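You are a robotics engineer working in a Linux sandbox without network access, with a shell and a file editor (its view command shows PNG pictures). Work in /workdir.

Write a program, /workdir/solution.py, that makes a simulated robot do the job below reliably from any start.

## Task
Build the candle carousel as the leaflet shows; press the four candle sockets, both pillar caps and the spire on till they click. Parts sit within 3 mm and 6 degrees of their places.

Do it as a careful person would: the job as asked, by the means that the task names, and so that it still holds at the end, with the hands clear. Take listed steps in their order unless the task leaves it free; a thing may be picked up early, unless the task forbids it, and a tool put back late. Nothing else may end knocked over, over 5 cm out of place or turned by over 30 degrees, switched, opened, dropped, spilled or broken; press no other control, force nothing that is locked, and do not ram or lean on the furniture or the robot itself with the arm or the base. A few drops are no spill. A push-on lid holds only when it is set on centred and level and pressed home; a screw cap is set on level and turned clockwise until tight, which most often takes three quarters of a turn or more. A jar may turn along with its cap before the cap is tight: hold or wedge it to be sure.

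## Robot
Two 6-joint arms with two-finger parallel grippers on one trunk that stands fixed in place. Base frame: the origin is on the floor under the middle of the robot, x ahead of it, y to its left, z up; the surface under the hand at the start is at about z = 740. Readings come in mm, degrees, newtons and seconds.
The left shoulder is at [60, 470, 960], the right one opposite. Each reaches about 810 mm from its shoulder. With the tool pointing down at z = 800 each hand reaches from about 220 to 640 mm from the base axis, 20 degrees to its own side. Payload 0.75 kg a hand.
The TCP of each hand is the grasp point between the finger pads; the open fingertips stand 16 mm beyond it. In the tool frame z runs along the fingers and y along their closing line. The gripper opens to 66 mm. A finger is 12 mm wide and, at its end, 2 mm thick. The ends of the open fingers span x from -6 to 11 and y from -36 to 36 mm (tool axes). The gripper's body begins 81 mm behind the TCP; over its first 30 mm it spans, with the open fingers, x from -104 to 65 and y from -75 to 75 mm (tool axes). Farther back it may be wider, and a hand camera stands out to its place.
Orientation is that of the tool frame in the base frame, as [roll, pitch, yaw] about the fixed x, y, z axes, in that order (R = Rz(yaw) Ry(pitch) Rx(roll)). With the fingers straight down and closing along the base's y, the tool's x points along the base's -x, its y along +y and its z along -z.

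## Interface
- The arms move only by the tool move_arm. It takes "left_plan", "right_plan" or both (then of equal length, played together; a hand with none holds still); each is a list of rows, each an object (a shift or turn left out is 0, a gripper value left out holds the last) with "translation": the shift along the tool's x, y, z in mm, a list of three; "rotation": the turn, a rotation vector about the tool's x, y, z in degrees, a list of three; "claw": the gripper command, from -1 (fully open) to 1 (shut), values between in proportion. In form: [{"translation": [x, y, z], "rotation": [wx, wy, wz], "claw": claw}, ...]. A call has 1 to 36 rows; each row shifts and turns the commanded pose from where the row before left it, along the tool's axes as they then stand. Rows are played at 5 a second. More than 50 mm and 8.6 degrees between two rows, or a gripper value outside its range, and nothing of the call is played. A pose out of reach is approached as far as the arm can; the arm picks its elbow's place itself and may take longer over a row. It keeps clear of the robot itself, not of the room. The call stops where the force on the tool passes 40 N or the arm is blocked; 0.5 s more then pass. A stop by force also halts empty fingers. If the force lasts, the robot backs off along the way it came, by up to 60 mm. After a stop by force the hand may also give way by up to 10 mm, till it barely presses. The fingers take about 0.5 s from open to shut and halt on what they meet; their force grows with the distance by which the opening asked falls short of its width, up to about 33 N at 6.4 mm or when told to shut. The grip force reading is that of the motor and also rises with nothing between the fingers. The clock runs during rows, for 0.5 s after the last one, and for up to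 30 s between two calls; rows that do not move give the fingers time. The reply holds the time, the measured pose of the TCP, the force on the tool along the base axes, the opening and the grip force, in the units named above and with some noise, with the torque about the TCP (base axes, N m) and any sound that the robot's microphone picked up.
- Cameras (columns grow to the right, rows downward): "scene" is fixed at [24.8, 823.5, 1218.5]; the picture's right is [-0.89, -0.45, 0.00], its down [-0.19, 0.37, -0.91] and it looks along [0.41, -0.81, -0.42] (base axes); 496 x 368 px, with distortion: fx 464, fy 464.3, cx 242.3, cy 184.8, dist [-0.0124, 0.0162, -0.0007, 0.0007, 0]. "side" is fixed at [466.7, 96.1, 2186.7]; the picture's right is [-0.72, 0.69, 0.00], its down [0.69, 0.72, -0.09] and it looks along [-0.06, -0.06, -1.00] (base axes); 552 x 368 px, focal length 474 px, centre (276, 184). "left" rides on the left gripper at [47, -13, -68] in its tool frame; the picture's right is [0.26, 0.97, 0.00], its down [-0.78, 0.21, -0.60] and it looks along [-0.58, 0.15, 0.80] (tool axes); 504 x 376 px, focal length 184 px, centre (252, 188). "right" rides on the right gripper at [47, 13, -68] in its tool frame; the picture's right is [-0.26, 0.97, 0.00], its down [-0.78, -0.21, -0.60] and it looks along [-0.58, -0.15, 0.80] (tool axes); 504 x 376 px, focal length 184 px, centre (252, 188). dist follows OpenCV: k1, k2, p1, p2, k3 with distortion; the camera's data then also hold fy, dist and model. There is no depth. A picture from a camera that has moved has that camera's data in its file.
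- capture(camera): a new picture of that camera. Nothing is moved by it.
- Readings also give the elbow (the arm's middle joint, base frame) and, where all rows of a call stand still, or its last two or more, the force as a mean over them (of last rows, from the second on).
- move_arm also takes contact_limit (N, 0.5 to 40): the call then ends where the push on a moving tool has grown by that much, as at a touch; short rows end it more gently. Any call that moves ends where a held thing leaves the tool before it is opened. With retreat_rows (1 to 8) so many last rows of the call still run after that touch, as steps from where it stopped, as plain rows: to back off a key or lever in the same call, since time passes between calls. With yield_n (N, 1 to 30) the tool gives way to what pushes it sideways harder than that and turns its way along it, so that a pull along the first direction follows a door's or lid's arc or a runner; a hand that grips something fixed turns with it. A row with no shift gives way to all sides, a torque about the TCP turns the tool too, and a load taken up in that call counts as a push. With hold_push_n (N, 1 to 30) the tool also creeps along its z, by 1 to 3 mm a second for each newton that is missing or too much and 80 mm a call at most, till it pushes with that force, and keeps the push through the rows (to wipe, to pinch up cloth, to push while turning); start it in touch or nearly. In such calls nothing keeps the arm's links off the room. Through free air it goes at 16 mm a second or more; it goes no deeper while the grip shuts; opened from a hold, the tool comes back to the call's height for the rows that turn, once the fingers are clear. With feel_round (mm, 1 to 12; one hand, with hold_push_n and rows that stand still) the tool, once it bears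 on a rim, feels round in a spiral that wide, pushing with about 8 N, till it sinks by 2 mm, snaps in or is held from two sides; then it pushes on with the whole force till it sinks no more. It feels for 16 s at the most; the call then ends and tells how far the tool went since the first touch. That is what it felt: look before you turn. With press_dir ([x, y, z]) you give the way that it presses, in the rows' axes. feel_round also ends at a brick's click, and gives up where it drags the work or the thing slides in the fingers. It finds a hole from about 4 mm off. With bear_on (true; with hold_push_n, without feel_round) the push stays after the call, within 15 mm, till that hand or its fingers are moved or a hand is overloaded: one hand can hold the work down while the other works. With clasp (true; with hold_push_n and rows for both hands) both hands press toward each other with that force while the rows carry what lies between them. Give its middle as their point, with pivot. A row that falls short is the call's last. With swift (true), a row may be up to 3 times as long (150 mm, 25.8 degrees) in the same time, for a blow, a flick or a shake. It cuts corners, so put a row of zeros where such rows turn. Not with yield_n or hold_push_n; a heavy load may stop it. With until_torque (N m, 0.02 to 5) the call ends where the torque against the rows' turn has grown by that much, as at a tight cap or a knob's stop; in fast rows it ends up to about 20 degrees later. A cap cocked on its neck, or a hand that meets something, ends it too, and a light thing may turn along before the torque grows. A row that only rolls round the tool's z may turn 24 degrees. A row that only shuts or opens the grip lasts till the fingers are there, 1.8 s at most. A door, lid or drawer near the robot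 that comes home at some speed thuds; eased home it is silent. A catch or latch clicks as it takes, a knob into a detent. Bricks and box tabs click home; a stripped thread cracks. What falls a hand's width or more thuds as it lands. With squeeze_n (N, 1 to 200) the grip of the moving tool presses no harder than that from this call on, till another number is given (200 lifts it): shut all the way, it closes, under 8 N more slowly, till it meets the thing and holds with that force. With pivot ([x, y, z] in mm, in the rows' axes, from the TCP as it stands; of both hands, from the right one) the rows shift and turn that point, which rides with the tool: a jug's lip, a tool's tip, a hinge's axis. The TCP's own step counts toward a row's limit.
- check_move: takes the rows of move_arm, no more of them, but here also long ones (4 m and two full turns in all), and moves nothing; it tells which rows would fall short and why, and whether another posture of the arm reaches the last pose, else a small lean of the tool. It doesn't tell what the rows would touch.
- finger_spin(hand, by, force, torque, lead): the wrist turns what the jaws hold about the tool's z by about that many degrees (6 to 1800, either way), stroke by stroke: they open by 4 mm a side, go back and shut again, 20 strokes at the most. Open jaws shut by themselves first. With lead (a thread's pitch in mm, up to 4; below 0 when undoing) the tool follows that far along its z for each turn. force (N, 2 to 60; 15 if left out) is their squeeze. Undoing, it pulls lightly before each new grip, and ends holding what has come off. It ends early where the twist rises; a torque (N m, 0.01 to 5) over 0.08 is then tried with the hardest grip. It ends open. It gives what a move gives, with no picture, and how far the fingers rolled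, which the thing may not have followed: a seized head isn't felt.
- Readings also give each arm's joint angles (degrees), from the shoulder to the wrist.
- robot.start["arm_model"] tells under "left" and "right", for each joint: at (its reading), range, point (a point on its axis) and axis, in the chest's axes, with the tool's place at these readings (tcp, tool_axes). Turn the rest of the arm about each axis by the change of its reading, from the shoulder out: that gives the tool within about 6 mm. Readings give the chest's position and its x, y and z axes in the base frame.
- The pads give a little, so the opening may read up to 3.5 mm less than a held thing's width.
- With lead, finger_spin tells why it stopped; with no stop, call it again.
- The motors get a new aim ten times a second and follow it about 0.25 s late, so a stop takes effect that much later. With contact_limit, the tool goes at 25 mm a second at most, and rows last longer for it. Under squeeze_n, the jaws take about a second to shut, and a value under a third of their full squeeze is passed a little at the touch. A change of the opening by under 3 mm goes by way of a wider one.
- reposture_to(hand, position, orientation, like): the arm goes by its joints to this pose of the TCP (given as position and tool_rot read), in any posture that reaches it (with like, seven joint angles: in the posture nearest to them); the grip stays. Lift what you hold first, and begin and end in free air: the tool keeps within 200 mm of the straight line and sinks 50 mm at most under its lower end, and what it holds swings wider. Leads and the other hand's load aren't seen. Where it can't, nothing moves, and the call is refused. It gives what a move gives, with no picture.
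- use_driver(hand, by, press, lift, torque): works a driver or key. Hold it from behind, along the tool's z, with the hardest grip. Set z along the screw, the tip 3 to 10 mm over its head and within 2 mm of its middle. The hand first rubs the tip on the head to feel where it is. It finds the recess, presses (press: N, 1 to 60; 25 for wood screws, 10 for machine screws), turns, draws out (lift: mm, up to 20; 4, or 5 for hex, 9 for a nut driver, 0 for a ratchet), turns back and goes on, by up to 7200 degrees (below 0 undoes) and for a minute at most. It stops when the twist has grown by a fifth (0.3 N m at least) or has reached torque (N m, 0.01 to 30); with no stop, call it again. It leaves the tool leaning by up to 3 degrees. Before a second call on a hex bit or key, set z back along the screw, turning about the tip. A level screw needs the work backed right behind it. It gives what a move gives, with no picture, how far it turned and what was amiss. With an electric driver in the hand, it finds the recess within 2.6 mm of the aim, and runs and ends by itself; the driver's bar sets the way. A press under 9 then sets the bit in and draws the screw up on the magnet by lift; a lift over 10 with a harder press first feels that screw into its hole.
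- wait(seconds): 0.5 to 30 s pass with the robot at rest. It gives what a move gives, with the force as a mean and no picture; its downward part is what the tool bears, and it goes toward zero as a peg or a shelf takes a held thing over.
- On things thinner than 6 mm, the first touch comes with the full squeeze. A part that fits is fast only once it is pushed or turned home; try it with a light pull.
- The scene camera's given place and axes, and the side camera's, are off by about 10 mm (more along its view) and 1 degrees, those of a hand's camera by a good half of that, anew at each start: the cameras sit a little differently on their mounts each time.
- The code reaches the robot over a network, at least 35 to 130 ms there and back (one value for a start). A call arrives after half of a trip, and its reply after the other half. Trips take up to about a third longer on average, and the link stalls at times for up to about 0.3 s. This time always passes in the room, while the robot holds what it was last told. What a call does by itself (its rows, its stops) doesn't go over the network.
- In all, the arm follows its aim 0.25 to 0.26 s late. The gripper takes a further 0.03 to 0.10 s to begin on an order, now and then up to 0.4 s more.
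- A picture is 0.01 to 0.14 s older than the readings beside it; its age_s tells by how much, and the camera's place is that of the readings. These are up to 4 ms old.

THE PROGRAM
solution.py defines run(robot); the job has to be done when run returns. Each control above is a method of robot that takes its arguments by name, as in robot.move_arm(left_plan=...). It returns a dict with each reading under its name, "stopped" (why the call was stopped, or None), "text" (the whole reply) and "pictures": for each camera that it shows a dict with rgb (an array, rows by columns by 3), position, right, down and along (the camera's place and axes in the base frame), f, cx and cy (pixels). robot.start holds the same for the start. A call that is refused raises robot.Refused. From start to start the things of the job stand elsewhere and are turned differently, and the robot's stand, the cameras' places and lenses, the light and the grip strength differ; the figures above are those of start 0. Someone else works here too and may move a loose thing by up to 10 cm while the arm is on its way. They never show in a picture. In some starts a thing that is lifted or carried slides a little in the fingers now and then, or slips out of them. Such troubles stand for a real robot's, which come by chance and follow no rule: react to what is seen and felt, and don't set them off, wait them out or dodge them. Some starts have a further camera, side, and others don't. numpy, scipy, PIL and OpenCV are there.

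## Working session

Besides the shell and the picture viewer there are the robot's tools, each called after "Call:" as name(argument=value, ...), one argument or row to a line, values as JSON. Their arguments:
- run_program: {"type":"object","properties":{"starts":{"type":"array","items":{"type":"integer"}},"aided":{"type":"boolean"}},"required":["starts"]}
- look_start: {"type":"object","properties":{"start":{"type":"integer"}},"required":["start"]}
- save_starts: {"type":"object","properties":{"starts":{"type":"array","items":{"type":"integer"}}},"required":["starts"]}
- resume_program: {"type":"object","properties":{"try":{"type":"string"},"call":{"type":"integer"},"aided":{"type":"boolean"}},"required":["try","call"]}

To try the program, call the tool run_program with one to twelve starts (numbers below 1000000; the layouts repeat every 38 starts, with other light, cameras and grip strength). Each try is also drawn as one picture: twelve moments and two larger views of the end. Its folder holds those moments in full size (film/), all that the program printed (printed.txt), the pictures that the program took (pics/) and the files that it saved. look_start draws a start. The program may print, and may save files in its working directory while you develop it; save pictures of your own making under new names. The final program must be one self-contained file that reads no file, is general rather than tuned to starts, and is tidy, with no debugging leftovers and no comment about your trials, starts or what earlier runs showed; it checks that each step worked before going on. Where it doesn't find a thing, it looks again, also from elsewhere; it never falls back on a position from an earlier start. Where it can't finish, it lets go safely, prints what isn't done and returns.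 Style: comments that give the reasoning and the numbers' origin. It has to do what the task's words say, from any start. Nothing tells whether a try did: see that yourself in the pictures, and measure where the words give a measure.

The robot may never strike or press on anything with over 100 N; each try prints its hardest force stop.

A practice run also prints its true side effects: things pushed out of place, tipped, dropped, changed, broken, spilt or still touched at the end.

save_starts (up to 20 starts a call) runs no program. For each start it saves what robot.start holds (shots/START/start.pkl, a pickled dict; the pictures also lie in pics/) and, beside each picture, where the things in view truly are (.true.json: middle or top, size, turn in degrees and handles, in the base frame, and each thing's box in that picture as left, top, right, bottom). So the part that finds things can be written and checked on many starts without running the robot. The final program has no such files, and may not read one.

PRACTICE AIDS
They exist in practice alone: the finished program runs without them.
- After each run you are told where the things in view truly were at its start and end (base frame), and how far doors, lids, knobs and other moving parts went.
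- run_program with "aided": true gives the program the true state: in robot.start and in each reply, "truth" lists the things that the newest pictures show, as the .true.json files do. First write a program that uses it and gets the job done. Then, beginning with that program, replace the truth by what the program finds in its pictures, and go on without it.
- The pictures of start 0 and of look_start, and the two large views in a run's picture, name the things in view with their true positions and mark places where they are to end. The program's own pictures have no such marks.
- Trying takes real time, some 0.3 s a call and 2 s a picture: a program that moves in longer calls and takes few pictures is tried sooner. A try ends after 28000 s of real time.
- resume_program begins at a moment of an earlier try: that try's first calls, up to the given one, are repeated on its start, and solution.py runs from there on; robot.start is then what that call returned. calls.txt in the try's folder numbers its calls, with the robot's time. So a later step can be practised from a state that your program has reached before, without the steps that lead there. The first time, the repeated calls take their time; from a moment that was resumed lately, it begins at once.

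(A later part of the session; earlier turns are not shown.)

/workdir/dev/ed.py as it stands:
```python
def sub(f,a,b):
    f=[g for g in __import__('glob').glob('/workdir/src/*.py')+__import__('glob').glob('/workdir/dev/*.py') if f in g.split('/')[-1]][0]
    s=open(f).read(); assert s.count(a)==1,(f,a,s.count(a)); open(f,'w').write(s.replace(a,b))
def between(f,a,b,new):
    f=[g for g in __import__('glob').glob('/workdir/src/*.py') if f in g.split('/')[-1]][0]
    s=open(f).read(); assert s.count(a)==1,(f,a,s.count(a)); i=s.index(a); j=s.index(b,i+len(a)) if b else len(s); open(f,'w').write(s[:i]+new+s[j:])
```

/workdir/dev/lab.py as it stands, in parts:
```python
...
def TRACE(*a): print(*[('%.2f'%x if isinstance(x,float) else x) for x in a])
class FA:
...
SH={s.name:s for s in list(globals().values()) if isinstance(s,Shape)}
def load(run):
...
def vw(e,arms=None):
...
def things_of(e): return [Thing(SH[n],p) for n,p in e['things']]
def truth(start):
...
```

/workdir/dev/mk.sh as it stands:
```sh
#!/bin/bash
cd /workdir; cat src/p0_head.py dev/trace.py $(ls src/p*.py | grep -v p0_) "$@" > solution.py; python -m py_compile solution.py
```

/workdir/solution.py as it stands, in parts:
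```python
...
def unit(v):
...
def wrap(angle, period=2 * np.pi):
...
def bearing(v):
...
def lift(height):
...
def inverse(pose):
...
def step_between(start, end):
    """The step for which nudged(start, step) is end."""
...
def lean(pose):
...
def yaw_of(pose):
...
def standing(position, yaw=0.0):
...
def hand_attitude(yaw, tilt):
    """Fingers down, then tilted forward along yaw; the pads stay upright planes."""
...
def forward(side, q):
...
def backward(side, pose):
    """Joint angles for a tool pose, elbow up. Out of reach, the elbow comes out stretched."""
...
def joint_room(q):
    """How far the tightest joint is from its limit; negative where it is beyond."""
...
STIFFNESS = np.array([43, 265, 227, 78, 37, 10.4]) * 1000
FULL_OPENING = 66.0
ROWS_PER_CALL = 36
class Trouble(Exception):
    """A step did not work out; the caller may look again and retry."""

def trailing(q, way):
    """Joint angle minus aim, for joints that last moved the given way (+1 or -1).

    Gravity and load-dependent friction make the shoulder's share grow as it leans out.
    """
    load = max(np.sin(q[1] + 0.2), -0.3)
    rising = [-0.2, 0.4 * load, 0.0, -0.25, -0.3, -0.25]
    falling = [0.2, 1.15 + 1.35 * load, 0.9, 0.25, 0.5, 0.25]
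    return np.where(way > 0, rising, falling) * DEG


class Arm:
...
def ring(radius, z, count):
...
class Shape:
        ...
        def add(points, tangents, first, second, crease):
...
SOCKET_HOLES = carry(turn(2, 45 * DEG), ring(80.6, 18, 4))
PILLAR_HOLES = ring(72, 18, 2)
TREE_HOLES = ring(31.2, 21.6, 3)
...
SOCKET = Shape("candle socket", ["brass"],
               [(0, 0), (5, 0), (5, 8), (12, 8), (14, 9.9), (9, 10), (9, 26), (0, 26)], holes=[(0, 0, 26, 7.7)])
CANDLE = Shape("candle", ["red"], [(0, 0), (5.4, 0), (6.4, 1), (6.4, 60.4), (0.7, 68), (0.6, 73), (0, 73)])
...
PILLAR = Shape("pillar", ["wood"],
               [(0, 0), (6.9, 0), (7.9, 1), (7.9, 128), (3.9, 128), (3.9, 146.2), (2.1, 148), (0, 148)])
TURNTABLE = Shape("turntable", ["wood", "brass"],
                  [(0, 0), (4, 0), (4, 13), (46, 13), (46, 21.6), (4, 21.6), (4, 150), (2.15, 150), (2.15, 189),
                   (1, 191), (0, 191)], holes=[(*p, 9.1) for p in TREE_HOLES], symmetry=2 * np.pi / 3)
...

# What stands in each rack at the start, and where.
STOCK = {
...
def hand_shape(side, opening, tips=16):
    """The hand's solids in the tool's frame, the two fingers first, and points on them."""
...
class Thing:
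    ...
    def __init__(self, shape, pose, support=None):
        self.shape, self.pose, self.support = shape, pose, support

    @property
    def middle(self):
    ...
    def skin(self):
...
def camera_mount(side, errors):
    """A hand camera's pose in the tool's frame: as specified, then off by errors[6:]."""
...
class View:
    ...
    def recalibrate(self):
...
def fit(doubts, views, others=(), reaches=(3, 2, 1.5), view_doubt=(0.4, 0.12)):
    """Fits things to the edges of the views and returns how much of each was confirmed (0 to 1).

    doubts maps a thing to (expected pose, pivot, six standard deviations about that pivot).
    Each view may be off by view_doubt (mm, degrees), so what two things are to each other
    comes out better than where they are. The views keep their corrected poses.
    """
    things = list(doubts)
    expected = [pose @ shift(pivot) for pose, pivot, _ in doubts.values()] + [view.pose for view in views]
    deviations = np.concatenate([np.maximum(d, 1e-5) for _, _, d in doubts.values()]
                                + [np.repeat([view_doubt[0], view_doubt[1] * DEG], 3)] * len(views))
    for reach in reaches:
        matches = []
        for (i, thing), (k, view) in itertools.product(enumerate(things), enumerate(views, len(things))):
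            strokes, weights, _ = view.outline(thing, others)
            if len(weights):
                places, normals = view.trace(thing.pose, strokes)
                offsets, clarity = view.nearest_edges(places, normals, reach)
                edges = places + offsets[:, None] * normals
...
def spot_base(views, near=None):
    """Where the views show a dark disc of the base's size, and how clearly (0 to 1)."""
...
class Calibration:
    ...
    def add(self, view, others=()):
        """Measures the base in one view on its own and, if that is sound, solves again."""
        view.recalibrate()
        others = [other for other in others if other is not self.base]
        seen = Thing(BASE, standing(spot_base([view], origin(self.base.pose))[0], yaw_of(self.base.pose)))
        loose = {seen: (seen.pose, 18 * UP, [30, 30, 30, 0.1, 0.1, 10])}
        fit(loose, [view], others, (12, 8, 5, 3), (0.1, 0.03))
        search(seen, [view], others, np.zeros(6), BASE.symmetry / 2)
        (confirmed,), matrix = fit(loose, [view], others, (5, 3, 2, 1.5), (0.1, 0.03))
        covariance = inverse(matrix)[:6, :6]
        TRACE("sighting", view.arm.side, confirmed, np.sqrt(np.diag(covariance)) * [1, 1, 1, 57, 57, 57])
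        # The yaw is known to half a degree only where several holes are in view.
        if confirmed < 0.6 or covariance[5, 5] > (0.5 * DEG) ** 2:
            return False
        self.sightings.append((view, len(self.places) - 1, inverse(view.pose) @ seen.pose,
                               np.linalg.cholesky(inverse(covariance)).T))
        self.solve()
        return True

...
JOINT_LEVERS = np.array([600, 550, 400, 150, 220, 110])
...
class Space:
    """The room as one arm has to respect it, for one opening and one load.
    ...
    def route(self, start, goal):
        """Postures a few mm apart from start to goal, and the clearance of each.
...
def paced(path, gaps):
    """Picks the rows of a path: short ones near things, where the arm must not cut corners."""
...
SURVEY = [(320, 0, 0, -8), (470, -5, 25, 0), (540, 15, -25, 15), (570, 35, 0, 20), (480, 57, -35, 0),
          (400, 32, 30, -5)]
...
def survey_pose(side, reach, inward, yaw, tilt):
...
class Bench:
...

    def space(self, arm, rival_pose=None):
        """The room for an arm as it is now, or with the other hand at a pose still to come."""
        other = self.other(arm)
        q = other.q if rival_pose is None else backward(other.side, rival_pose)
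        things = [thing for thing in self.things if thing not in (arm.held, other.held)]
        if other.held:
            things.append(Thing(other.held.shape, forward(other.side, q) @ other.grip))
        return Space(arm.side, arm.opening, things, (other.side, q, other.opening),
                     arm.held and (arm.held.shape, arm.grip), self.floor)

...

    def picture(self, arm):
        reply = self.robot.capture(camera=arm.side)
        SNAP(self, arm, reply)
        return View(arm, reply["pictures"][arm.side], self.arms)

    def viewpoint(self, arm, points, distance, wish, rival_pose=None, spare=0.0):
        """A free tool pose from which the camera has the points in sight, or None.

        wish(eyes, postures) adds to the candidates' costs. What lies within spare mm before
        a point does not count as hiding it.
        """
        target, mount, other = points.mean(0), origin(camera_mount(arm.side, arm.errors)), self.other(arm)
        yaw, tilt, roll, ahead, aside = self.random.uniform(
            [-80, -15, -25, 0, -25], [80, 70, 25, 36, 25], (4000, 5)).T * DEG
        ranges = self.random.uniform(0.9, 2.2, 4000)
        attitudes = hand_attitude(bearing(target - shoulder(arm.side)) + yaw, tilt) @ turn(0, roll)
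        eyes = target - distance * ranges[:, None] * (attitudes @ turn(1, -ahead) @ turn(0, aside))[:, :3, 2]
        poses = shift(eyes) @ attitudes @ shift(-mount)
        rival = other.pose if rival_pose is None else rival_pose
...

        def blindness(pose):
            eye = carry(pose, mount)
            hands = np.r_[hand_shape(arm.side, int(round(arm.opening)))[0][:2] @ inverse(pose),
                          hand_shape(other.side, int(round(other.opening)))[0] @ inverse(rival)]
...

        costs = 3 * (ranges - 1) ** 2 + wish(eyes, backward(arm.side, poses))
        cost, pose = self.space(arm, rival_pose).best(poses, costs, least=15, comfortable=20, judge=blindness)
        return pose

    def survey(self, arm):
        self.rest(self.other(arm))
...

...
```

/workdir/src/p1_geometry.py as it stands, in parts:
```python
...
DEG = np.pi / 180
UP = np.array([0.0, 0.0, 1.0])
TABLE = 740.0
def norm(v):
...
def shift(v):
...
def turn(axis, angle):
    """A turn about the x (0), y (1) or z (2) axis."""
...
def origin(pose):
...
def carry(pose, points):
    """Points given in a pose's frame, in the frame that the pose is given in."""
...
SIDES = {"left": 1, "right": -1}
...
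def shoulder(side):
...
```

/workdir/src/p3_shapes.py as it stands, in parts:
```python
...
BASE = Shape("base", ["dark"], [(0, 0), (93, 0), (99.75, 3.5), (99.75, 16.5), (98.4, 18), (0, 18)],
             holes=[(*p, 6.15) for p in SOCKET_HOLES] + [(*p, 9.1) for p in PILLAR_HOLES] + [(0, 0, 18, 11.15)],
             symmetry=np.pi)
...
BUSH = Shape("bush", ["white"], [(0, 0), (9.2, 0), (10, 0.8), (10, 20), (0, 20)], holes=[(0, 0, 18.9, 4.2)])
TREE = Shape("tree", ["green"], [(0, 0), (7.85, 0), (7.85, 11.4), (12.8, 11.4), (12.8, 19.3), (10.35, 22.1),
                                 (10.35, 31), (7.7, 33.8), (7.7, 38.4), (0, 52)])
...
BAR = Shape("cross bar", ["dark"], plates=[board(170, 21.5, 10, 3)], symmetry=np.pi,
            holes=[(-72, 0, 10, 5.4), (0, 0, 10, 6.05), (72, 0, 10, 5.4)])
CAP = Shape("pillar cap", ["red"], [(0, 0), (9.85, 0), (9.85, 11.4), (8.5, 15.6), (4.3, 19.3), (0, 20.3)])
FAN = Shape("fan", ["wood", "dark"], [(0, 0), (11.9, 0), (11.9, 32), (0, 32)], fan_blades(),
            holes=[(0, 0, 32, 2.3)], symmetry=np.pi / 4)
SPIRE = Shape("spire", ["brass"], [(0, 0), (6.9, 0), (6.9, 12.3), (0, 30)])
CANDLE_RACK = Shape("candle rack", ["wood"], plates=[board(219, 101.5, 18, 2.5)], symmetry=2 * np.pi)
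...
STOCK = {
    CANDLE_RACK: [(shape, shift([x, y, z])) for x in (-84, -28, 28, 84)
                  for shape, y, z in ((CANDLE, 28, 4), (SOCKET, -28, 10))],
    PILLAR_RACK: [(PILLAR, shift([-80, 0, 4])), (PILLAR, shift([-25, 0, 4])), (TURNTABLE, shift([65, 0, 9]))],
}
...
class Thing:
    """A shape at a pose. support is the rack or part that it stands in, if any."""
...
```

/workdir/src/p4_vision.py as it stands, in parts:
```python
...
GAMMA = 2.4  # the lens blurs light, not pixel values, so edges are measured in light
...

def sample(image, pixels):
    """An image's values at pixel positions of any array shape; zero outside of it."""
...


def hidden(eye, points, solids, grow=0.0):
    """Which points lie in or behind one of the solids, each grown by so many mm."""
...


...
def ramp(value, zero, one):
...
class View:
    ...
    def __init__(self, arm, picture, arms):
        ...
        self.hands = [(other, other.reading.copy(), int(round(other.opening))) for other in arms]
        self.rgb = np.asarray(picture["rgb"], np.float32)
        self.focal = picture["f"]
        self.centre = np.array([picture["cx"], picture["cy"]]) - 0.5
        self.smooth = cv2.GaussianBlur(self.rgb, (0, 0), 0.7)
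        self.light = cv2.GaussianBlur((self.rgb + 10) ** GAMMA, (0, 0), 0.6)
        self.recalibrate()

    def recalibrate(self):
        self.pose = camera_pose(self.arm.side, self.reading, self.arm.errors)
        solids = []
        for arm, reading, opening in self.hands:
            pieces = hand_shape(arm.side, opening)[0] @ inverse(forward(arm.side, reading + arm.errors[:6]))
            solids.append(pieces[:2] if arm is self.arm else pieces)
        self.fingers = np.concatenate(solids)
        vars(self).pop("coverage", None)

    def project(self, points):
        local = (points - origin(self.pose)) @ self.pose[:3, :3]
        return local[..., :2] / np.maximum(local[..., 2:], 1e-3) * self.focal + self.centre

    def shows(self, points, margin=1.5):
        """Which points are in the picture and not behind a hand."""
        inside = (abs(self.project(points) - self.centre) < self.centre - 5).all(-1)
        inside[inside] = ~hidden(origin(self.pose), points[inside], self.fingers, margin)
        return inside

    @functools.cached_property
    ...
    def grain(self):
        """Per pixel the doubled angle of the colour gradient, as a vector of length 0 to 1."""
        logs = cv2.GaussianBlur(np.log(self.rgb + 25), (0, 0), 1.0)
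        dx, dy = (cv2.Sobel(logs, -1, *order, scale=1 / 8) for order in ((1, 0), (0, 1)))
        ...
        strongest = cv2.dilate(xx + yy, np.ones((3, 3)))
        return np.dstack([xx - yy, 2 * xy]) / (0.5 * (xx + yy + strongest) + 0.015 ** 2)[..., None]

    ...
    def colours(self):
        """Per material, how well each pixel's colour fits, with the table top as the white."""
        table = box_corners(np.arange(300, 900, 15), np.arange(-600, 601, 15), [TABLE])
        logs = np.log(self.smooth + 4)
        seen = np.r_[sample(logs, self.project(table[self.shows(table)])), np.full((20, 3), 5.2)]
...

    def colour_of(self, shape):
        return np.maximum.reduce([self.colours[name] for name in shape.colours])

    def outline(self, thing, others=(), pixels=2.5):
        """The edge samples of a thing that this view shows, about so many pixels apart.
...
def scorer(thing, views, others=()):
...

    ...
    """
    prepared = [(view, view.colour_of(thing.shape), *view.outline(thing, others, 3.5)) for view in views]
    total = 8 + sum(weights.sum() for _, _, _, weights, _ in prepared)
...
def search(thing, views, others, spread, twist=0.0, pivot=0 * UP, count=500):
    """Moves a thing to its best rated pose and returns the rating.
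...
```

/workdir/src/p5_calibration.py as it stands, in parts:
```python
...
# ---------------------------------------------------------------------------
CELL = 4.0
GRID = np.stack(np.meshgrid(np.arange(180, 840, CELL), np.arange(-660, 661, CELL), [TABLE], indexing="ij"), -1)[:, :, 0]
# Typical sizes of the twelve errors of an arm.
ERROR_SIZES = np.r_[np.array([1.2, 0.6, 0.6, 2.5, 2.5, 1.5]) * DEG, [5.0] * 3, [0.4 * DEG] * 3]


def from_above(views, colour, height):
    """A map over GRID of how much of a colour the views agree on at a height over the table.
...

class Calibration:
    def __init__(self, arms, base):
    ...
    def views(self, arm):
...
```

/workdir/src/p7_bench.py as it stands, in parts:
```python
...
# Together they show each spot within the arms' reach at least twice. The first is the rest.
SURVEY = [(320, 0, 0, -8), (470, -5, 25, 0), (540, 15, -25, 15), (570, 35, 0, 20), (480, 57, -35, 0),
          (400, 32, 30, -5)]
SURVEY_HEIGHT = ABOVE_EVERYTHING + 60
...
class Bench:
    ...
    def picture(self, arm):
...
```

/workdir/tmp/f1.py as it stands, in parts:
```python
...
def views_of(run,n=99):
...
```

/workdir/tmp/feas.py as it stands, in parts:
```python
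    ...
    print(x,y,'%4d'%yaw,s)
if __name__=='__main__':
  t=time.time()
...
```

View /workdir/tmp/a.png

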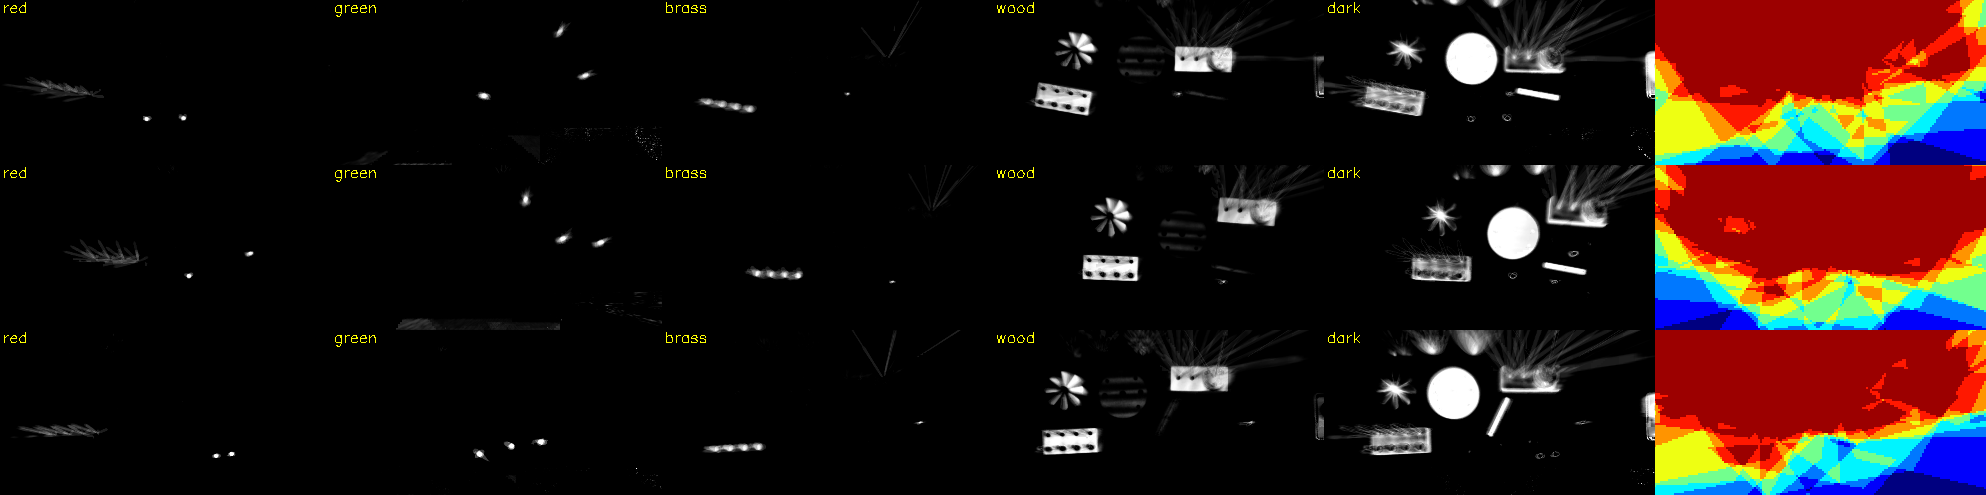

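```bash
cd /workdir && python - <<'E'
import sys; sys.path.insert(0,'/workdir/dev')
from ed import *
between('p4','def sample','def hidden','''def packed(image):
    """An image of values from -1 to 1 in half the memory, as sample() takes it."""
    return (image * 32767).astype(np.int16)


def sample(image, pixels):
    """An integer image's values, as shares of their range, at any pixels; zero outside of it."""
    flat = pixels.reshape(-1, 2).astype(np.float32)
    padded = np.resize(flat, (len(flat) // 1024 + 1, 1024, 2))
    values = cv2.remap(image, padded, None, cv2.INTER_LINEAR) / np.float32(np.iinfo(image.dtype).max)
    return values.reshape((-1,) + image.shape[2:])[:len(flat)].reshape(pixels.shape[:-1] + image.shape[2:])


''')
sub('p4','''        self.rgb = np.asarray(picture["rgb"], np.float32)
''','''        self.rgb = np.ascontiguousarray(picture["rgb"], np.uint8)
''')
sub('p4','''        self.smooth = cv2.GaussianBlur(self.rgb, (0, 0), 0.7)
        self.light = cv2.GaussianBlur((self.rgb + 10) ** GAMMA, (0, 0), 0.6)
''','''        self.light = packed(cv2.GaussianBlur(((self.rgb + np.float32(10)) / 265) ** GAMMA, (0, 0), 0.6))
''')
sub('p4','np.log(self.rgb + 25)','np.log(self.rgb + np.float32(25))')
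sub('p4','return np.dstack([xx - yy, 2 * xy]) / (0.5 * (xx + yy + strongest) + 0.015 ** 2)[..., None]','return packed(np.dstack([xx - yy, 2 * xy]) / (0.5 * (xx + yy + strongest) + 0.015 ** 2)[..., None])')
between('p4','        logs = np.log(self.smooth + 4)','    def colour_of','''        smooth = cv2.GaussianBlur(self.rgb, (0, 0), 0.7)
        seen = np.log(np.r_[255 * sample(smooth, self.project(table[self.shows(table)])), np.full((20, 3), 180)] + 4)
        whiteness = seen.mean(1) - 3 * np.ptp(seen, axis=1)
        white = np.median(seen[whiteness >= np.percentile(whiteness, 60)], axis=0)
        red, green, blue = (np.log(plane + np.float32(4)) - float(w) for plane, w in zip(cv2.split(smooth), white))
        redness, yellowness, lightness = red - green, green - blue, (red + green) / 2
        warm = ramp(redness, 0.04, 0.12) * ramp(redness, 0.75, 0.55)
        neutral = ramp(np.hypot(redness, yellowness), 0.25, 0.12)
        # The bush is as white as the table; only the shade in its bore and on its wall tells.
        shade = cv2.dilate(cv2.morphologyEx(lightness, cv2.MORPH_BLACKHAT, np.ones((21, 21))) * neutral,
                           np.ones((5, 5)))
        fits = {
            "red": ramp(redness - yellowness.clip(0), 0.35, 0.65),
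            "green": ramp(redness, -0.12, -0.3) * ramp(yellowness, 0, 0.1),
            "brass": ramp(yellowness - 0.5 * redness, 0.3, 0.55) * ramp(redness, -0.05, 0.05),
            "wood": warm * ramp(yellowness, 0.12, 0.25) * ramp(yellowness, 0.9, 0.65) * ramp(lightness, -1.1, -0.65),
            "dark": warm * ramp(yellowness, 0.7, 0.5) * ramp(lightness, -0.35, -0.6),
            "white": neutral * ramp(shade, 0.05, 0.3),
            "table": neutral * ramp(lightness, -0.5, -0.25),
        }
        return {name: (255 * share).astype(np.uint8) for name, share in fits.items()}

''')
between('p5','CELL = 4.0','class Calibration','''# Typical sizes of the twelve errors of an arm.
ERROR_SIZES = np.r_[np.array([1.2, 0.6, 0.6, 2.5, 2.5, 1.5]) * DEG, [5.0] * 3, [0.4 * DEG] * 3]


''')
sub('p7','''SURVEY = [(320, 0, 0, -8), (470, -5, 25, 0), (540, 15, -25, 15), (570, 35, 0, 20), (480, 57, -35, 0),
          (400, 32, 30, -5)]''','''SURVEY = [(320, 0, 25, -8), (450, 3, 10, -8), (525, 12, 25, 5), (545, 38, -5, 8), (480, 57, -30, -5),
          (380, 32, 30, -10)]''')
E
cat > src/p4b_finding.py <<'E'

# ---------------------------------------------------------------------------
# Finding. Colours from many views are laid over each other on a grid of the table.
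# Where they match a shape's footprint, the shape's edges are looked for.
# ---------------------------------------------------------------------------
CELL = 4.0
GRID = np.stack(np.meshgrid(np.arange(180, 840, CELL), np.arange(-660, 661, CELL), [TABLE], indexing="ij"), -1)[:, :, 0]
IN_REACH = np.minimum(*(norm((GRID - shoulder(side))[..., :2]) for side in SIDES)) < 800


def from_above(views, colours, height):
    """A map over GRID of how far the views agree on some colours at a height over the table."""
    total, count = np.zeros(GRID.shape[:2]), np.full(GRID.shape[:2], 0.2)
    for view in views:
        pixels = view.project(GRID[view.coverage] + height * UP)
        total[view.coverage] += sample(view.colour_of(colours), pixels)
        count += view.coverage
    return total / count


def footprint(points, corner, size):
    """The cells that the points' hull covers, in a grid of that size whose first cell is at corner."""
    mask = np.zeros(size, np.uint8)
    hull = cv2.convexHull(((points - corner)[:, 1::-1] * 4 / CELL).round().astype(np.int32))
    return cv2.fillConvexPoly(mask, hull, 1, shift=2)


def taken_by(things):
    return sum((footprint(thing.skin, GRID[0, 0], GRID.shape[:2]) for thing in things), 0 * GRID[..., 0]) > 0


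def standing_attitudes(shape):
    return turn(2, np.arange(0, 180 if shape in (BAR, *STOCK) else 1, 10) * DEG)


def candidates(shape, attitudes, views, allowed, count):
    """The poses at which the shape's footprint best matches its colours, with the match (0 to 1)."""
    level = np.percentile(carry(attitudes[0], shape.skin)[:, 2], 60)
    colour = from_above(views, shape.colours, level).astype(np.float32)
    half = int(shape.size / CELL) + 6
    matches = []
    for attitude in attitudes:
        inner = footprint(carry(attitude, shape.skin), -half * CELL, (2 * half + 1,) * 2)
        outer = cv2.dilate(inner, np.ones((9, 9))) - cv2.dilate(inner, np.ones((3, 3)))
        matches.append(cv2.filter2D(colour, -1, inner / inner.sum() - outer / outer.sum()))
    match, best, found = np.max(matches, 0) * allowed, np.argmax(matches, 0), []
    while len(found) < count and match.max() > 0.08:
        cell = np.unravel_index(match.argmax(), match.shape)
        found.append((shift(GRID[cell]) @ attitudes[best[cell]], match[cell]))
        match[norm(GRID - GRID[cell]) < max(0.6 * shape.size, 20)] = 0
    return found


def best_views(thing, views, others, count=4):
    """The views that show the most of a thing's outline."""
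    shown = [len(view.outline(thing, others, 4)[1]) for view in views]
    return [views[i] for i in np.argsort(shown)[::-1][:count] if shown[i]]


def find(shape, attitudes, views, others, allowed, count=5):
    """Things of a shape that the views may show where no other thing is, as (score, thing), best first."""
    found = []
    for pose, match in candidates(shape, attitudes, views, allowed & ~taken_by(others), count):
        thing = Thing(shape, pose)
        near = best_views(thing, views, others)
        slack = 6 + shape.size / 12
        search(thing, near, others, [slack, slack, 0, 0, 0, 7 * DEG * (len(attitudes) > 1)],
               (shape.symmetry or 0) / 2 * (len(attitudes) == 1), shape.middle)
        found.append((search(thing, near, others, [2, 2, 1.5, 0, 0, 0], count=60), thing))
        TRACE("    candidate", shape.name, origin(thing.pose), match, found[-1][0], len(near))
    return sorted(found, key=lambda pair: -pair[0])


def table_depth(views):
    """A map over GRID of how far each cell lies behind the table's front edge."""
    rise = np.gradient(cv2.GaussianBlur(from_above(views, ["table"], 0), (0, 0), 1), axis=0)
    columns = np.flatnonzero(abs(GRID[0, :, 1]) < 450)
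    lines = itertools.product(range(len(GRID) // 2), np.linspace(-0.15, 0.15, 31))
    row, slope = max(lines, key=lambda line: rise[
        (line[0] + line[1] * GRID[0, columns, 1] / CELL).round().astype(int).clip(0), columns].sum())
    return GRID[..., 0] - GRID[row, 0, 0] - slope * GRID[..., 1]

E
python - <<'E'
import sys; sys.path.insert(0,'/workdir/dev')
from ed import *
sub('p4_','''    def colour_of(self, shape):
        return np.maximum.reduce([self.colours[name] for name in shape.colours])''','''    def colour_of(self, names):
        return np.maximum.reduce([self.colours[name] for name in names])''')
sub('p4_','view.colour_of(thing.shape)','view.colour_of(thing.shape.colours)')
E
cat > tmp/f2.py <<'E'
import sys; sys.path.insert(0,'tmp')
from f1 import *
lab.TRACE=lambda *a:None
for s in sys.argv[1:]:
    t0=time.time(); V=views_of(s); D=table_depth(V); T=[]; out=f'{s} edge {GRID[0,165,0]-D[0,165]:.0f} {(D[0,0]-D[0,-1])/1320:.2f}|'
    tr=truth(int(s.split('start')[1]))
    for sh,n in ((BASE,1),(CANDLE_RACK,2),(FAN,1),(BAR,1),(TREE,3),(CAP,2),(SPIRE,1),(BUSH,1)):
        F=find(sh,standing_attitudes(sh),V,T,IN_REACH&(D>0),n+3)
        T+=[t for _,t in F[:n]]
        e=[min([norm(origin(t.pose)[:2]-x['centre'][:2]) for x in tr if sh.name in x['name']],default=0) for _,t in F[:n]]
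        out+=' %s %s/%s e%.0f|'%(sh.name.split()[-1][:4],','.join('%.0f'%(100*f[0]) for f in F[:n]),'%.0f'%(100*F[n][0]) if len(F)>n else '-',max(e))
    print(out,'%.1fs'%(time.time()-t0))
E
python tmp/f2.py 012_start{1,2,5,7,9,12,13,21,25,27,30,35}
```

```text
012_start1 edge 232 -0.01| base 79/10 e7| rack 53,38/28 e0| fan 49/4 e9| bar 70/46 e6| tree 58,54,40/40 e7| cap 61,53/9 e0| spir 30/8 e0| bush 48/48 e6| 4.8s
012_start2 edge 336 0.00| base 80/15 e3| rack 44,35/21 e0| fan 60/10 e4| bar 70/58 e4| tree 72,68,68/63 e4| cap 70,67/21 e0| spir 42/-2 e0| bush 58/15 e4| 5.0s
012_start5 edge 284 -0.02| base 77/13 e9| rack 51,36/27 e0| fan 62/9 e13| bar 71/33 e6| tree 65,63,62/58 e9| cap 67,49/8 e0| spir 29/9 e0| bush 54/15 e6| 5.0s
012_start7 edge 336 0.00| base 76/9 e4| rack 44,34/23 e0| fan 55/8 e4| bar 66/31 e4| tree 56,55,51/47 e6| cap 61,61/7 e0| spir 39/13 e0| bush 53/26 e4| 5.2s
012_start9 edge 240 0.00| base 82/10 e2| rack 48,37/23 e0| fan 56/5 e2| bar 72/39 e2| tree 66,62,55/50 e3| cap 67,58/13 e0| spir 40/8 e0| bush 50/24 e2| 5.6s
012_start12 edge 284 0.00| base 84/13 e4| rack 53,39/28 e0| fan 59/5 e6| bar 70/33 e3| tree 73,70,67/54 e4| cap 75,59/2 e0| spir 54/12 e0| bush 55/11 e3| 5.4s
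012_start13 edge 288 0.00| base 84/11 e4| rack 49,40/27 e0| fan 57/12 e6| bar 76/34 e5| tree 70,62,62/61 e5| cap 76,65/11 e0| spir 51/18 e0| bush 55/9 e3| 4.4s
012_start21 edge 248 0.00| base 83/10 e9| rack 45,33/21 e0| fan 50/15 e7| bar 67/29 e10| tree 70,67,61/44 e9| cap 73,69/10 e0| spir 60/7 e0| bush 58/18 e10| 5.2s
012_start25 edge 340 0.00| base 69/10 e1| rack 47,33/26 e0| fan 60/9 e2| bar 54/27 e2| tree 69,56,55/51 e2| cap 71,63/5 e0| spir 50/5 e0| bush 41/4 e2| 4.1s
012_start27 edge 288 0.00| base 78/12 e1| rack 43,35/24 e0| fan 51/11 e1| bar 64/34 e1| tree 61,57,49/40 e2| cap 59,55/15 e0| spir 32/17 e0| bush 40/26 e2| 5.1s
012_start30 edge 236 0.01| base 80/10 e5| rack 58,37/28 e0| fan 60/14 e5| bar 66/30 e7| tree 67,65,50/40 e10| cap 64,64/7 e0| spir 47/10 e0| bush 46/26 e8| 3.9s
012_start35 edge 292 0.00| base 79/12 e3| rack 40,35/20 e0| fan 60/10 e5| bar 66/41 e3| tree 67,63,62/62 e2| cap 71,68/9 e0| spir 40/11 e0| bush 51/17 e2| 5.0s
```

```bash
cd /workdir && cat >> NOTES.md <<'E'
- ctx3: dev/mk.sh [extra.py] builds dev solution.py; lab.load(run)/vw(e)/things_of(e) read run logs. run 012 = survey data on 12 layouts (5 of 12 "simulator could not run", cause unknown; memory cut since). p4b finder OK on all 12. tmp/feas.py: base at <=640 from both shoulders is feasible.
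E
python - <<'E'
import sys; sys.path.insert(0,'/workdir/dev')
from ed import *
sub('p4b','''    return sorted(found, key=lambda pair: -pair[0])
''','''    found.sort(key=lambda pair: -pair[0])
    return [(score, thing) for i, (score, thing) in enumerate(found) if score > LEAST_SCORE
            and all(norm(thing.middle - better.middle) > shape.size for _, better in found[:i])]
''')
sub('p4b','''IN_REACH =''','''LEAST_SCORE = 0.24  # a thing that is there scores 0.3 to 0.8, clutter and bare table less
IN_REACH =''')
sub('p4_','''    Each view may be off by view_doubt (mm, degrees), so what two things are to each other
    comes out better than where they are. The views keep their corrected poses.''','''    The first view is the reference. Each other one may be off by view_doubt (mm, degrees),
    and keeps its corrected pose.''')
sub('p4_','''                                + [np.repeat([view_doubt[0], view_doubt[1] * DEG], 3)] * len(views))''','''                                + [np.full(6, 1e-5)]
                                + [np.repeat([view_doubt[0], view_doubt[1] * DEG], 3)] * (len(views) - 1))''')
sub('p5','(12, 8, 5, 3), (0.1, 0.03))','(12, 8, 5, 3))')
sub('p5','(5, 3, 2, 1.5), (0.1, 0.03))','(5, 3, 2, 1.5))')
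sub('p5','''        seen = Thing(BASE, standing(spot_base([view], origin(self.base.pose))[0], yaw_of(self.base.pose)))
''','''        spots = candidates(BASE, standing_attitudes(BASE), [view], norm(GRID - origin(self.base.pose)) < 60, 1)
        if not spots or view.shows(self.base.skin).mean() < 0.55:
            return False
        seen = Thing(BASE, standing(origin(spots[0][0]), yaw_of(self.base.pose)))
''')
sub('p3','''        self.shape, self.pose, self.support = shape, pose, support
''','''        self.shape, self.pose, self.support = shape, pose, support
        self.built = False
''')
between('p7','    def space(self','    def picture','''    def space(self, arm, rival_pose=None, opening=None):
        """The room for an arm as it is now, or with the other hand at a pose still to come."""
        other = self.other(arm)
        q = other.q if rival_pose is None else backward(other.side, rival_pose)
        things = [thing for thing in self.things if thing not in (arm.held, other.held)]
        if other.held:
            things.append(Thing(other.held.shape, forward(other.side, q) @ other.grip))
        return Space(arm.side, opening or arm.opening, things, (other.side, q, other.opening),
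                     arm.held and (arm.held.shape, arm.grip), self.floor)

    def travel(self, arm, pose, descent=0):
        """Goes to a tool pose, the last so many mm straight down so that the slack is taken up."""
        above = lift(float(descent)) @ pose
        path, gaps = self.space(arm).route(arm.q, backward(arm.side, above))
        arm.follow([*paced(path, gaps), *arm.line_to(pose, 4, above)])
        TRACE("  travel", arm.side, origin(pose), "gap", gaps.min(), "miss", step_between(arm.pose, pose) * [1, 1, 1, 57, 57, 57], "t", arm.reply["clock"])

    def rest(self, arm):
        pose = survey_pose(arm.side, *SURVEY[0])
        if norm(origin(arm.pose - pose)) > 20:
            self.travel(arm, pose)

    def make_way(self, arm, place):
        """Sends the other hand to its rest if this one is to work near it."""
        if norm((origin(self.other(arm).pose) - place)[:2]) < 300:
            self.rest(self.other(arm))

''')
sub('p7','hand_shape(arm.side, int(round(arm.opening)))[0][:2]','hand_shape(arm.side, FULL_OPENING)[0][:2]')
sub('p2','FULL_OPENING = 66.0','FULL_OPENING = 66')
sub('p7','''        cost, pose = self.space(arm, rival_pose).best(poses, costs, least=15, comfortable=20, judge=blindness)
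        return pose
''','''        space = self.space(arm, rival_pose, FULL_OPENING)
        cost, pose = space.best(poses, costs, least=15, comfortable=20, judge=blindness)
        TRACE("  viewpoint", arm.side, cost, pose is not None and norm(carry(pose, mount) - target), pose is not None and blindness(pose))
        if pose is None:
            raise Trouble(f"the {arm.side} hand has no place to look from")
        return pose

    def look_from(self, arm, pose):
        self.travel(arm, pose)
        if arm.opening < FULL_OPENING - 3:
            arm.set_opening(FULL_OPENING)
        return self.picture(arm)
''')
sub('p7','has the points in sight, or None.','has the points in sight.')
between('p7','    def survey(self',None,'''    def survey(self):
        views = []
        for arm in self.arms:
            self.rest(arm)
        for arm in self.arms:
            self.rest(self.other(arm))
            views += [self.look_from(arm, survey_pose(arm.side, *entry)) for entry in SURVEY]
        return views

    def calibrate(self, arm, count, distance):
        """Looks at the base from postures unlike the earlier ones till count sightings are sound."""
        def sameness(eyes, postures):
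            earlier = [view.reading for view in views + self.calibration.views(arm)] + [arm.reading]
            return -6 * cdist(postures[:, 1:], np.array(earlier)[:, 1:]).min(1).clip(0, 1.3)

        views = []
        while len(self.calibration.views(arm)) < count:
            if len(views) > 2 * count:
                raise Trouble(f"the {arm.side} camera gets no clear pictures of the base")
            self.rest(self.other(arm))
            rim = carry(self.base.pose, ring(85, 20, 12))
            views.append(self.look_from(arm, self.viewpoint(arm, rim, distance, sameness)))
            self.calibration.add(views[-1], self.things)
        return views

    def stocked(self, pose, rack_shape, views):
        """A rack at a pose with all that belongs in it, and how well the views bear out the latter."""
        rack = Thing(rack_shape, pose)
        stock = [Thing(shape, pose @ slot, rack) for shape, slot in STOCK[rack_shape]]
        scores = [search(part, best_views(part, views, stock + [rack], 3), stock + [rack],
                         [3, 3, 0, 0, 0, 0], (part.shape.symmetry or 0) / 2, count=100) for part in stock]
        return np.mean(scores), [rack] + stock

    def inventory(self, views):
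        """All things of the kit as the views show them, and the shapes that are still missing."""
        self.depth = table_depth(views)
        allowed, things, missing = IN_REACH & (self.depth > 0), [self.base], []
        boards = find(CANDLE_RACK, standing_attitudes(CANDLE_RACK), views, things, allowed, 4)
        for shape in STOCK:
            score, found = max((self.stocked(board.pose @ turn(2, yaw), shape, best_views(board, views, [], 6))
                                for _, board in boards[:3] for yaw in (0, np.pi)),
                               key=lambda pair: pair[0], default=(0, []))
            TRACE("  rack", shape.name, score)
            if score > LEAST_SCORE:
                things += found
            else:
                missing.append(shape)
        for shape, count in LOOSE_PARTS.items():
            found = find(shape, standing_attitudes(shape), views, things, allowed, count + 3)[:count]
            things += [thing for _, thing in found]
            missing += [shape] * (count - len(found))
        return things, missing

    def get_bearings(self):
        """Calibrates both arms and finds the kit, with further looks for whatever is missing."""
        views = self.survey()
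        spots = candidates(BASE, standing_attitudes(BASE), views, IN_REACH, 1)
        if not spots:
            raise Trouble("the base is not to be seen")
        self.base = Thing(BASE, spots[0][0])
        self.calibration = Calibration(self.arms, self.base)
        for view in views:
            self.calibration.add(view)
        for arm in self.arms[::-1]:
            views += self.calibrate(arm, 6, 300)
        for view in views:
            view.recalibrate()
        self.things, missing = self.inventory(views)
        if missing:
            raise Trouble("not to be seen: " + ", ".join(shape.name for shape in missing))
        self.floor = TABLE
        for arm in self.arms:
            self.calibrate(arm, 9, 180)
        for view in views:
            view.recalibrate()
        for thing in self.things[1:]:
            search(thing, best_views(thing, views, self.things), self.things, [4, 4, 1.5, 0, 0, 0], count=100)

''')
sub('p3','''# What stands in each rack''','''LOOSE_PARTS = {FAN: 1, BAR: 1, TREE: 3, CAP: 2, SPIRE: 1, BUSH: 1}
# What stands in each rack''')
E
cat > src/p8_handling.py <<'E'

# ---------------------------------------------------------------------------
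# Handling: taking a part and putting it somewhere.
# ---------------------------------------------------------------------------
PINCH = np.array([2.5, 0.0, 8.0])  # the middle of the pads' ends, in the tool's frame
TILTS = np.array([0, 12, 22, 30, 38, 46, 54]) * DEG
FINGER_ROOM = 16  # how much wider than a part the fingers come and go
HOVER = 7.0       # a part is lined up this far over the mouth that it is to enter

# width: between the pads. pinches: where on the part, the best first; the fingertips end
# about 9 mm lower. depth: from the first entry till home. clicks: has to be pressed home.
Handling = collections.namedtuple("Handling", "width pinches depth clicks")
HANDLING = {
    SOCKET: Handling(18, [(0, 0, 23)], 8, True),
    BUSH: Handling(20, [(0, 0, 22)], 14, False),
    TURNTABLE: Handling(8, [(0, 0, 125), (0, 0, 143)], 15, False),
    TREE: Handling(20.7, [(0, 0, 32)], 6, False),
    PILLAR: Handling(15.8, [(0, 0, 90), (0, 0, 120)], 14, False),
    CANDLE: Handling(12.8, [(0, 0, 52)], 15, False),
    BAR: Handling(21.5, [(-22, 0, 11.5), (22, 0, 11.5)], 20, False),
    CAP: Handling(19.7, [(0, 0, 12.5)], 10, True),
    FAN: Handling(23.8, [(0, 0, 29)], 41, False),
    SPIRE: Handling(13.8, [(0, 0, 12.5)], 9, True),
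}


class Seat:
    """Where a part is to go: in by a mouth, given in its hosts' frames, and down by depth.

    The cross bar has two hosts, which also set its yaw. A spot on the table has none.
    """

    def __init__(self, hosts, mouth, depth, yaw=None):
        self.hosts, self.local, self.depth, self.given_yaw = hosts, np.array(mouth, float), depth, yaw

    @property
    def mouth(self):
        return np.mean([carry(host.pose, self.local) for host in self.hosts] or [self.local], axis=0)

    @property
    def yaw(self):
        return bearing(carry(self.hosts[0].pose - self.hosts[1].pose, self.local)) if self.hosts[1:] else self.given_yaw

    @property
    def home(self):
        return self.mouth - self.depth * UP

    def poses(self):
        """The poses that a part may have once it is home."""
        return standing(self.home, np.arange(0, 360, 10) * DEG if self.yaw is None else self.yaw + np.r_[0, np.pi])

    def rises(self):
        return np.linspace(0, self.depth + HOVER + 8, 2 + int(self.depth / 25))


def grasps(shape):
    """Ways to hold a shape, as (cost, the tool's pose in its frame).

    Some tilt lets the hand's camera see under the part; a lot makes the wrist yield.
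    """
    return [(0.4 * rank + (tilt / (26 * DEG) - 1) ** 2, shift(pinch) @ hand_attitude(0, tilt) @ shift(-PINCH))
            for rank, pinch in enumerate(HANDLING[shape].pinches) for tilt in TILTS]


def like_poses(part):
    """The poses that look the same to the fingers as the part's own."""
    return part.pose @ turn(2, np.arange(0, 360, 180 if part.shape is BAR else 10) * DEG)


class Handler(Bench):
    def ways(self, arm, shape, poses, rises, obstacles, wanted=None):
        """Per grasp of a shape, the best (cost, tool pose) for holding it at one of the poses."""
        space = Space(arm.side, HANDLING[shape].width + FINGER_ROOM, obstacles)
        return [space.best(poses @ hand, rise=rises) if wanted in (None, k) else (np.inf, None)
                for k, (_, hand) in enumerate(grasps(shape))]

    def ways_to_take(self, arm, part, ghosts=(), wanted=None):
        obstacles = [thing for thing in (*self.things, *ghosts) if thing is not part]
        return self.ways(arm, part.shape, like_poses(part), (0, 15, 30), obstacles, wanted)

    def ways_to_put(self, arm, shape, seat, ghosts=()):
        return self.ways(arm, shape, seat.poses(), seat.rises(), [*self.things, *ghosts])

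    def riders(self, thing):
        """All that stands in a thing, and in that."""
        direct = [other for other in self.things if other.support is thing]
        return direct + [rider for other in direct for rider in self.riders(other)]

    def refit(self, doubts, views, **options):
        """fit(), with the things' riders carried along. Returns how much of each was confirmed."""
        before = {thing: thing.pose for thing in doubts}
        confirmed = fit(doubts, views, self.things, **options)[0]
        for thing, pose in before.items():
            for rider in self.riders(thing):
                if rider not in doubts:
                    rider.pose = thing.pose @ inverse(pose) @ rider.pose
        TRACE("   fit", *[x for t, p in before.items() for x in (t.shape.name, step_between(p, t.pose) * [1, 1, 1, 57, 57, 57])], confirmed * 100)
        return confirmed

    def measure(self, part, views, spread):
        """Looks for a part within spread mm of where it was and fits it; false if it is not there."""
        twist = (part.shape.symmetry or 0) / 2
        probe = Thing(part.shape, part.pose)
        others = [thing for thing in self.things if thing is not part]
        score = search(probe, views, others, [spread, spread, 1, 0, 0, 0], min(twist, spread * DEG), count=300)
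        TRACE("   measure", part.shape.name, score, origin(probe.pose - part.pose))
        if score < 0.8 * LEAST_SCORE:
            return False
        part.pose = probe.pose
        leaning = 2 * DEG if part.support else 0.3 * DEG
        return self.refit({part: (part.pose, 0 * UP, [3, 3, 1.5, leaning, leaning, 0.1 * twist])}, views)[0] > 0.35

    def inspect(self, arm, part, pose):
        """Measures a part from near the tool pose that is to take it. Returns the view."""
        def detour(eyes, postures):
            return norm((postures - backward(arm.side, pose)) * JOINT_LEVERS) / 100

        self.make_way(arm, origin(pose))
        points = carry(part.pose, part.shape.skin[::len(part.shape.skin) // 15] * [0.7, 0.7, 1])
        view = self.look_from(arm, self.viewpoint(arm, points, 150 + 0.6 * part.shape.size, detour, spare=30))
        if not self.measure(part, [view], 10):
            raise Lost(part)
        return view

    def grab(self, arm, part, pose, earlier):
        """Shuts the fingers on a part, at a tool pose that moves along with the last look at it."""
        width = HANDLING[part.shape].width
        pinched = carry(inverse(part.pose) @ pose, PINCH)
        arm.set_opening(width + FINGER_ROOM)
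        self.travel(arm, lift(22.0) @ pose, 8)
        if not self.measure(part, [self.picture(arm), earlier], 3):
            raise Lost(part)
        target = carry(part.pose, pinched)
        arm.follow(arm.line_to(shift(target + 3 * UP - carry(pose, PINCH)) @ pose, 4))
        miss = arm.settle(PINCH, target, 0.8)
        if norm(miss) > 4:
            raise Trouble(f"the fingers do not get round the {part.shape.name}")
        arm.set_opening(0, 5)
        TRACE("  shut", arm.opening, miss, "moved", carry(arm.pose, PINCH) - target)
        if not width - 4.5 < arm.opening < width + 3:
            raise Trouble(f"the fingers missed the {part.shape.name}")
        arm.grip = inverse(arm.pose) @ part.pose
        arm.grip[1, 3] -= carry(arm.grip, pinched)[1]  # the pads centre it

    def take(self, arm, part, grasp):
        pose = self.ways_to_take(arm, part, wanted=grasp)[grasp][1]
        view = self.inspect(arm, part, pose)
        pose = self.ways_to_take(arm, part, wanted=grasp)[grasp][1]
        if pose is None:
            raise Trouble(f"the {part.shape.name} cannot be taken as planned")
        self.grab(arm, part, pose, view)
        arm.held, part.support = part, None
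        self.rise(arm, 28)

    def rise(self, arm, height):
        arm.follow(arm.line_to(lift(float(height)) @ arm.pose, 4))

    def let_go(self, arm, shape):
        """Slackens, opens and lifts the fingers off a part."""
        arm.press(PINCH, np.zeros(3))
        if arm.held:
            arm.held.pose = arm.pose @ arm.grip
        arm.held = arm.grip = None
        arm.set_opening(HANDLING[shape].width + FINGER_ROOM, 4)
        self.rise(arm, 25)

    def watch(self, observer, seat, shape, holder_pose):
        """Puts the free hand's camera where it sees the mouth from the side, low down."""
        own_eye = origin(holder_pose @ camera_mount(self.other(observer).side, np.zeros(12)))

        def wish(eyes, postures):
            rays = unit(eyes - seat.mouth)
            across = np.cos(bearing(rays) - bearing(own_eye - seat.mouth))
            return 3 * across ** 4 + 6 * (rays[:, 2] - 0.45) ** 2 + norm((postures - observer.q) * JOINT_LEVERS) / 600

        mouths = [carry(host.pose, seat.local) for host in seat.hosts]
        points = np.concatenate([mouth + ring(6, z, 4) for mouth in mouths for z in (1, HOVER, HOVER + 10)])
        return self.look_from(observer, self.viewpoint(observer, points, 150, wish, holder_pose, 22))

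    def gauge(self, part, seat, views):
        """Measures the carousel and a part at its seat, from both hands at once."""
        self.refit({self.base: (self.base.pose, 18 * UP, [5, 5, 2, 0.4 * DEG, 0.4 * DEG, 3 * DEG])},
                   views, reaches=(6, 3, 2), view_doubt=(1.5, 0.25))
        pinched = np.array(HANDLING[part.shape].pinches[0])
        expected = part.pose
        score = search(part, views, self.things, np.r_[[3] * 3, [4 * DEG] * 3], pivot=pinched)
        doubts = {part: (expected, pinched, [3, 3, 3, 5 * DEG, 5 * DEG, 5 * DEG * bool(part.shape.symmetry)])}
        for host in seat.hosts:
            if host is not self.base:
                doubts[host] = host.pose, 0 * UP, [0.7, 0.7, 0.7, 2 * DEG, 2 * DEG, 20 * DEG * bool(host.shape.symmetry)]
        confirmed = self.refit(doubts, views, reaches=(4, 3, 2, 1.5))
        TRACE("   gauge", score, "off", origin(part.pose) - seat.home, "lean", lean(part.pose) / DEG, [round(lean(h.pose) / DEG, 1) for h in seat.hosts])
        return confirmed[0] > 0.35

    def line_up(self, arm, seat):
        """Brings the held part upright over the mouth, by what both cameras show."""
        part = arm.held
        for _ in range(5):
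            part.pose = arm.pose @ arm.grip
            if not self.gauge(part, seat, [self.picture(arm), self.picture(self.other(arm))]):
                raise Trouble(f"the {part.shape.name} is not seen in the fingers")
            arm.grip = inverse(arm.pose) @ part.pose
            skew = 0 if seat.yaw is None else wrap(seat.yaw - yaw_of(part.pose), np.pi)
            goal = standing(seat.mouth + HOVER * UP, yaw_of(part.pose) + skew)
            miss = origin(goal - part.pose)
            if lean(part.pose) > 1.8 * DEG or abs(skew) > 0.6 * DEG or miss[2] > HOVER - 3:
                goal = goal @ inverse(arm.grip)
                arm.follow([*arm.line_to(lift(6.0) @ goal, 4), *arm.line_to(goal, 3, lift(6.0) @ goal)])
                continue
            arm.settle(origin(arm.grip), origin(goal) - max(miss[2], 0) * UP, 0.6)
            if norm(miss[:2]) < 3:  # so short a shift can be trusted to the joints' readings
                return

    def lower(self, arm, seat):
        """Feels the held part down through the mouth till it stops. Returns how far it is from home.

        Each step that falls short adds about 2 N, enough for a chamfer to guide the part.
        """
        foot, mouth, shortfall = origin(arm.grip), seat.mouth, 0
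        while True:
            now = carry(arm.pose, foot)
            sunk = mouth[2] - now[2]
            if shortfall > 3.2 or sunk > seat.depth + 4:
                TRACE("  lowered", sunk, "of", seat.depth, now - mouth, arm.heard)
                return seat.depth - sunk
            step = 2.5 if -5 < sunk < 4 or sunk > seat.depth - 7 else 4.5
            short = -arm.inch(foot, np.r_[mouth[:2] if sunk < 4 else (now + mouth)[:2] / 2, now[2] - step])[2]
            shortfall = shortfall + short if short > 0.35 * step else 0

    def press_home(self, arm):
        """Presses the held part down, harder and harder, till it clicks."""
        for force in (5, 9, 13, 17, 21, 25):
            if "click" in arm.heard:
                break
            arm.press(PINCH, -force * UP)
            TRACE("  press", force, carry(arm.pose, origin(arm.grip)), arm.heard)
        arm.press(PINCH, np.zeros(3))
        return "click" in arm.heard

    def insert(self, arm, seat, clicks):
        for _ in range(4):
            self.line_up(arm, seat)
            arm.heard = ""
            left = self.lower(arm, seat)
            if clicks:
                if left < seat.depth - 1 and self.press_home(arm):
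                    return
            elif left < min(3.5, seat.depth / 2):
                return
            self.rise(arm, seat.mouth[2] + HOVER + 2 - carry(arm.pose, origin(arm.grip))[2])
        raise Trouble(f"the {arm.held.shape.name} does not go in")

    def put(self, arm, seat, clicks=False, threaded=None):
        """Puts the held part into a seat, on the way threading it onto another if given."""
        part, observer, first = arm.held, self.other(arm), threaded or seat
        above = first.mouth[2] + HOVER - seat.home[2]
        space = Space(arm.side, HANDLING[part.shape].width + FINGER_ROOM, [t for t in self.things if t is not part])
        pose = space.best(seat.poses() @ inverse(arm.grip), rise=np.linspace(0, above + 8, 4), least=1)[1]
        if pose is None:
            raise Trouble(f"the {part.shape.name} cannot be put down as it is held")
        pose = shift(first.mouth + HOVER * UP - seat.home) @ pose
        if not seat.hosts:
            self.make_way(arm, seat.mouth)
            self.travel(arm, pose, 8)
            self.lower(arm, seat)
            self.let_go(arm, part.shape)
            part.pose = standing(np.r_[origin(part.pose)[:2], TABLE], yaw_of(part.pose))
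            return
        self.watch(observer, first, part.shape, pose)
        self.travel(arm, pose, 8)
        if threaded:
            self.insert(arm, threaded, False)
        self.insert(arm, seat, clicks)
        self.let_go(arm, part.shape)
        part.pose, part.support = standing(seat.home, yaw_of(part.pose)), seat.hosts[0]
        if not self.gauge(part, seat, [self.picture(arm), self.picture(observer)]):
            raise Lost(part)

E
cat > src/p9_job.py <<'E'

# ---------------------------------------------------------------------------
# The job.
# ---------------------------------------------------------------------------
HAND_OVER_COST = 4.0  # what a further take and put counts against an awkward direct move


def costs_of(ways):
    return np.array([cost for cost, _ in ways])


def ghost_carousel(pose):
    """The carousel's tall parts as they will stand on a base at this pose."""
    return ([Thing(BASE, pose), Thing(TURNTABLE, pose @ lift(9.0)), Thing(BAR, pose @ lift(140.0))]
            + [Thing(PILLAR, pose @ shift(hole - 14 * UP)) for hole in PILLAR_HOLES]
            + [Thing(CANDLE, pose @ shift(hole + 3 * UP)) for hole in SOCKET_HOLES])


class Builder(Handler):
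    def cheapest_move(self, parts, seats, ghosts=()):
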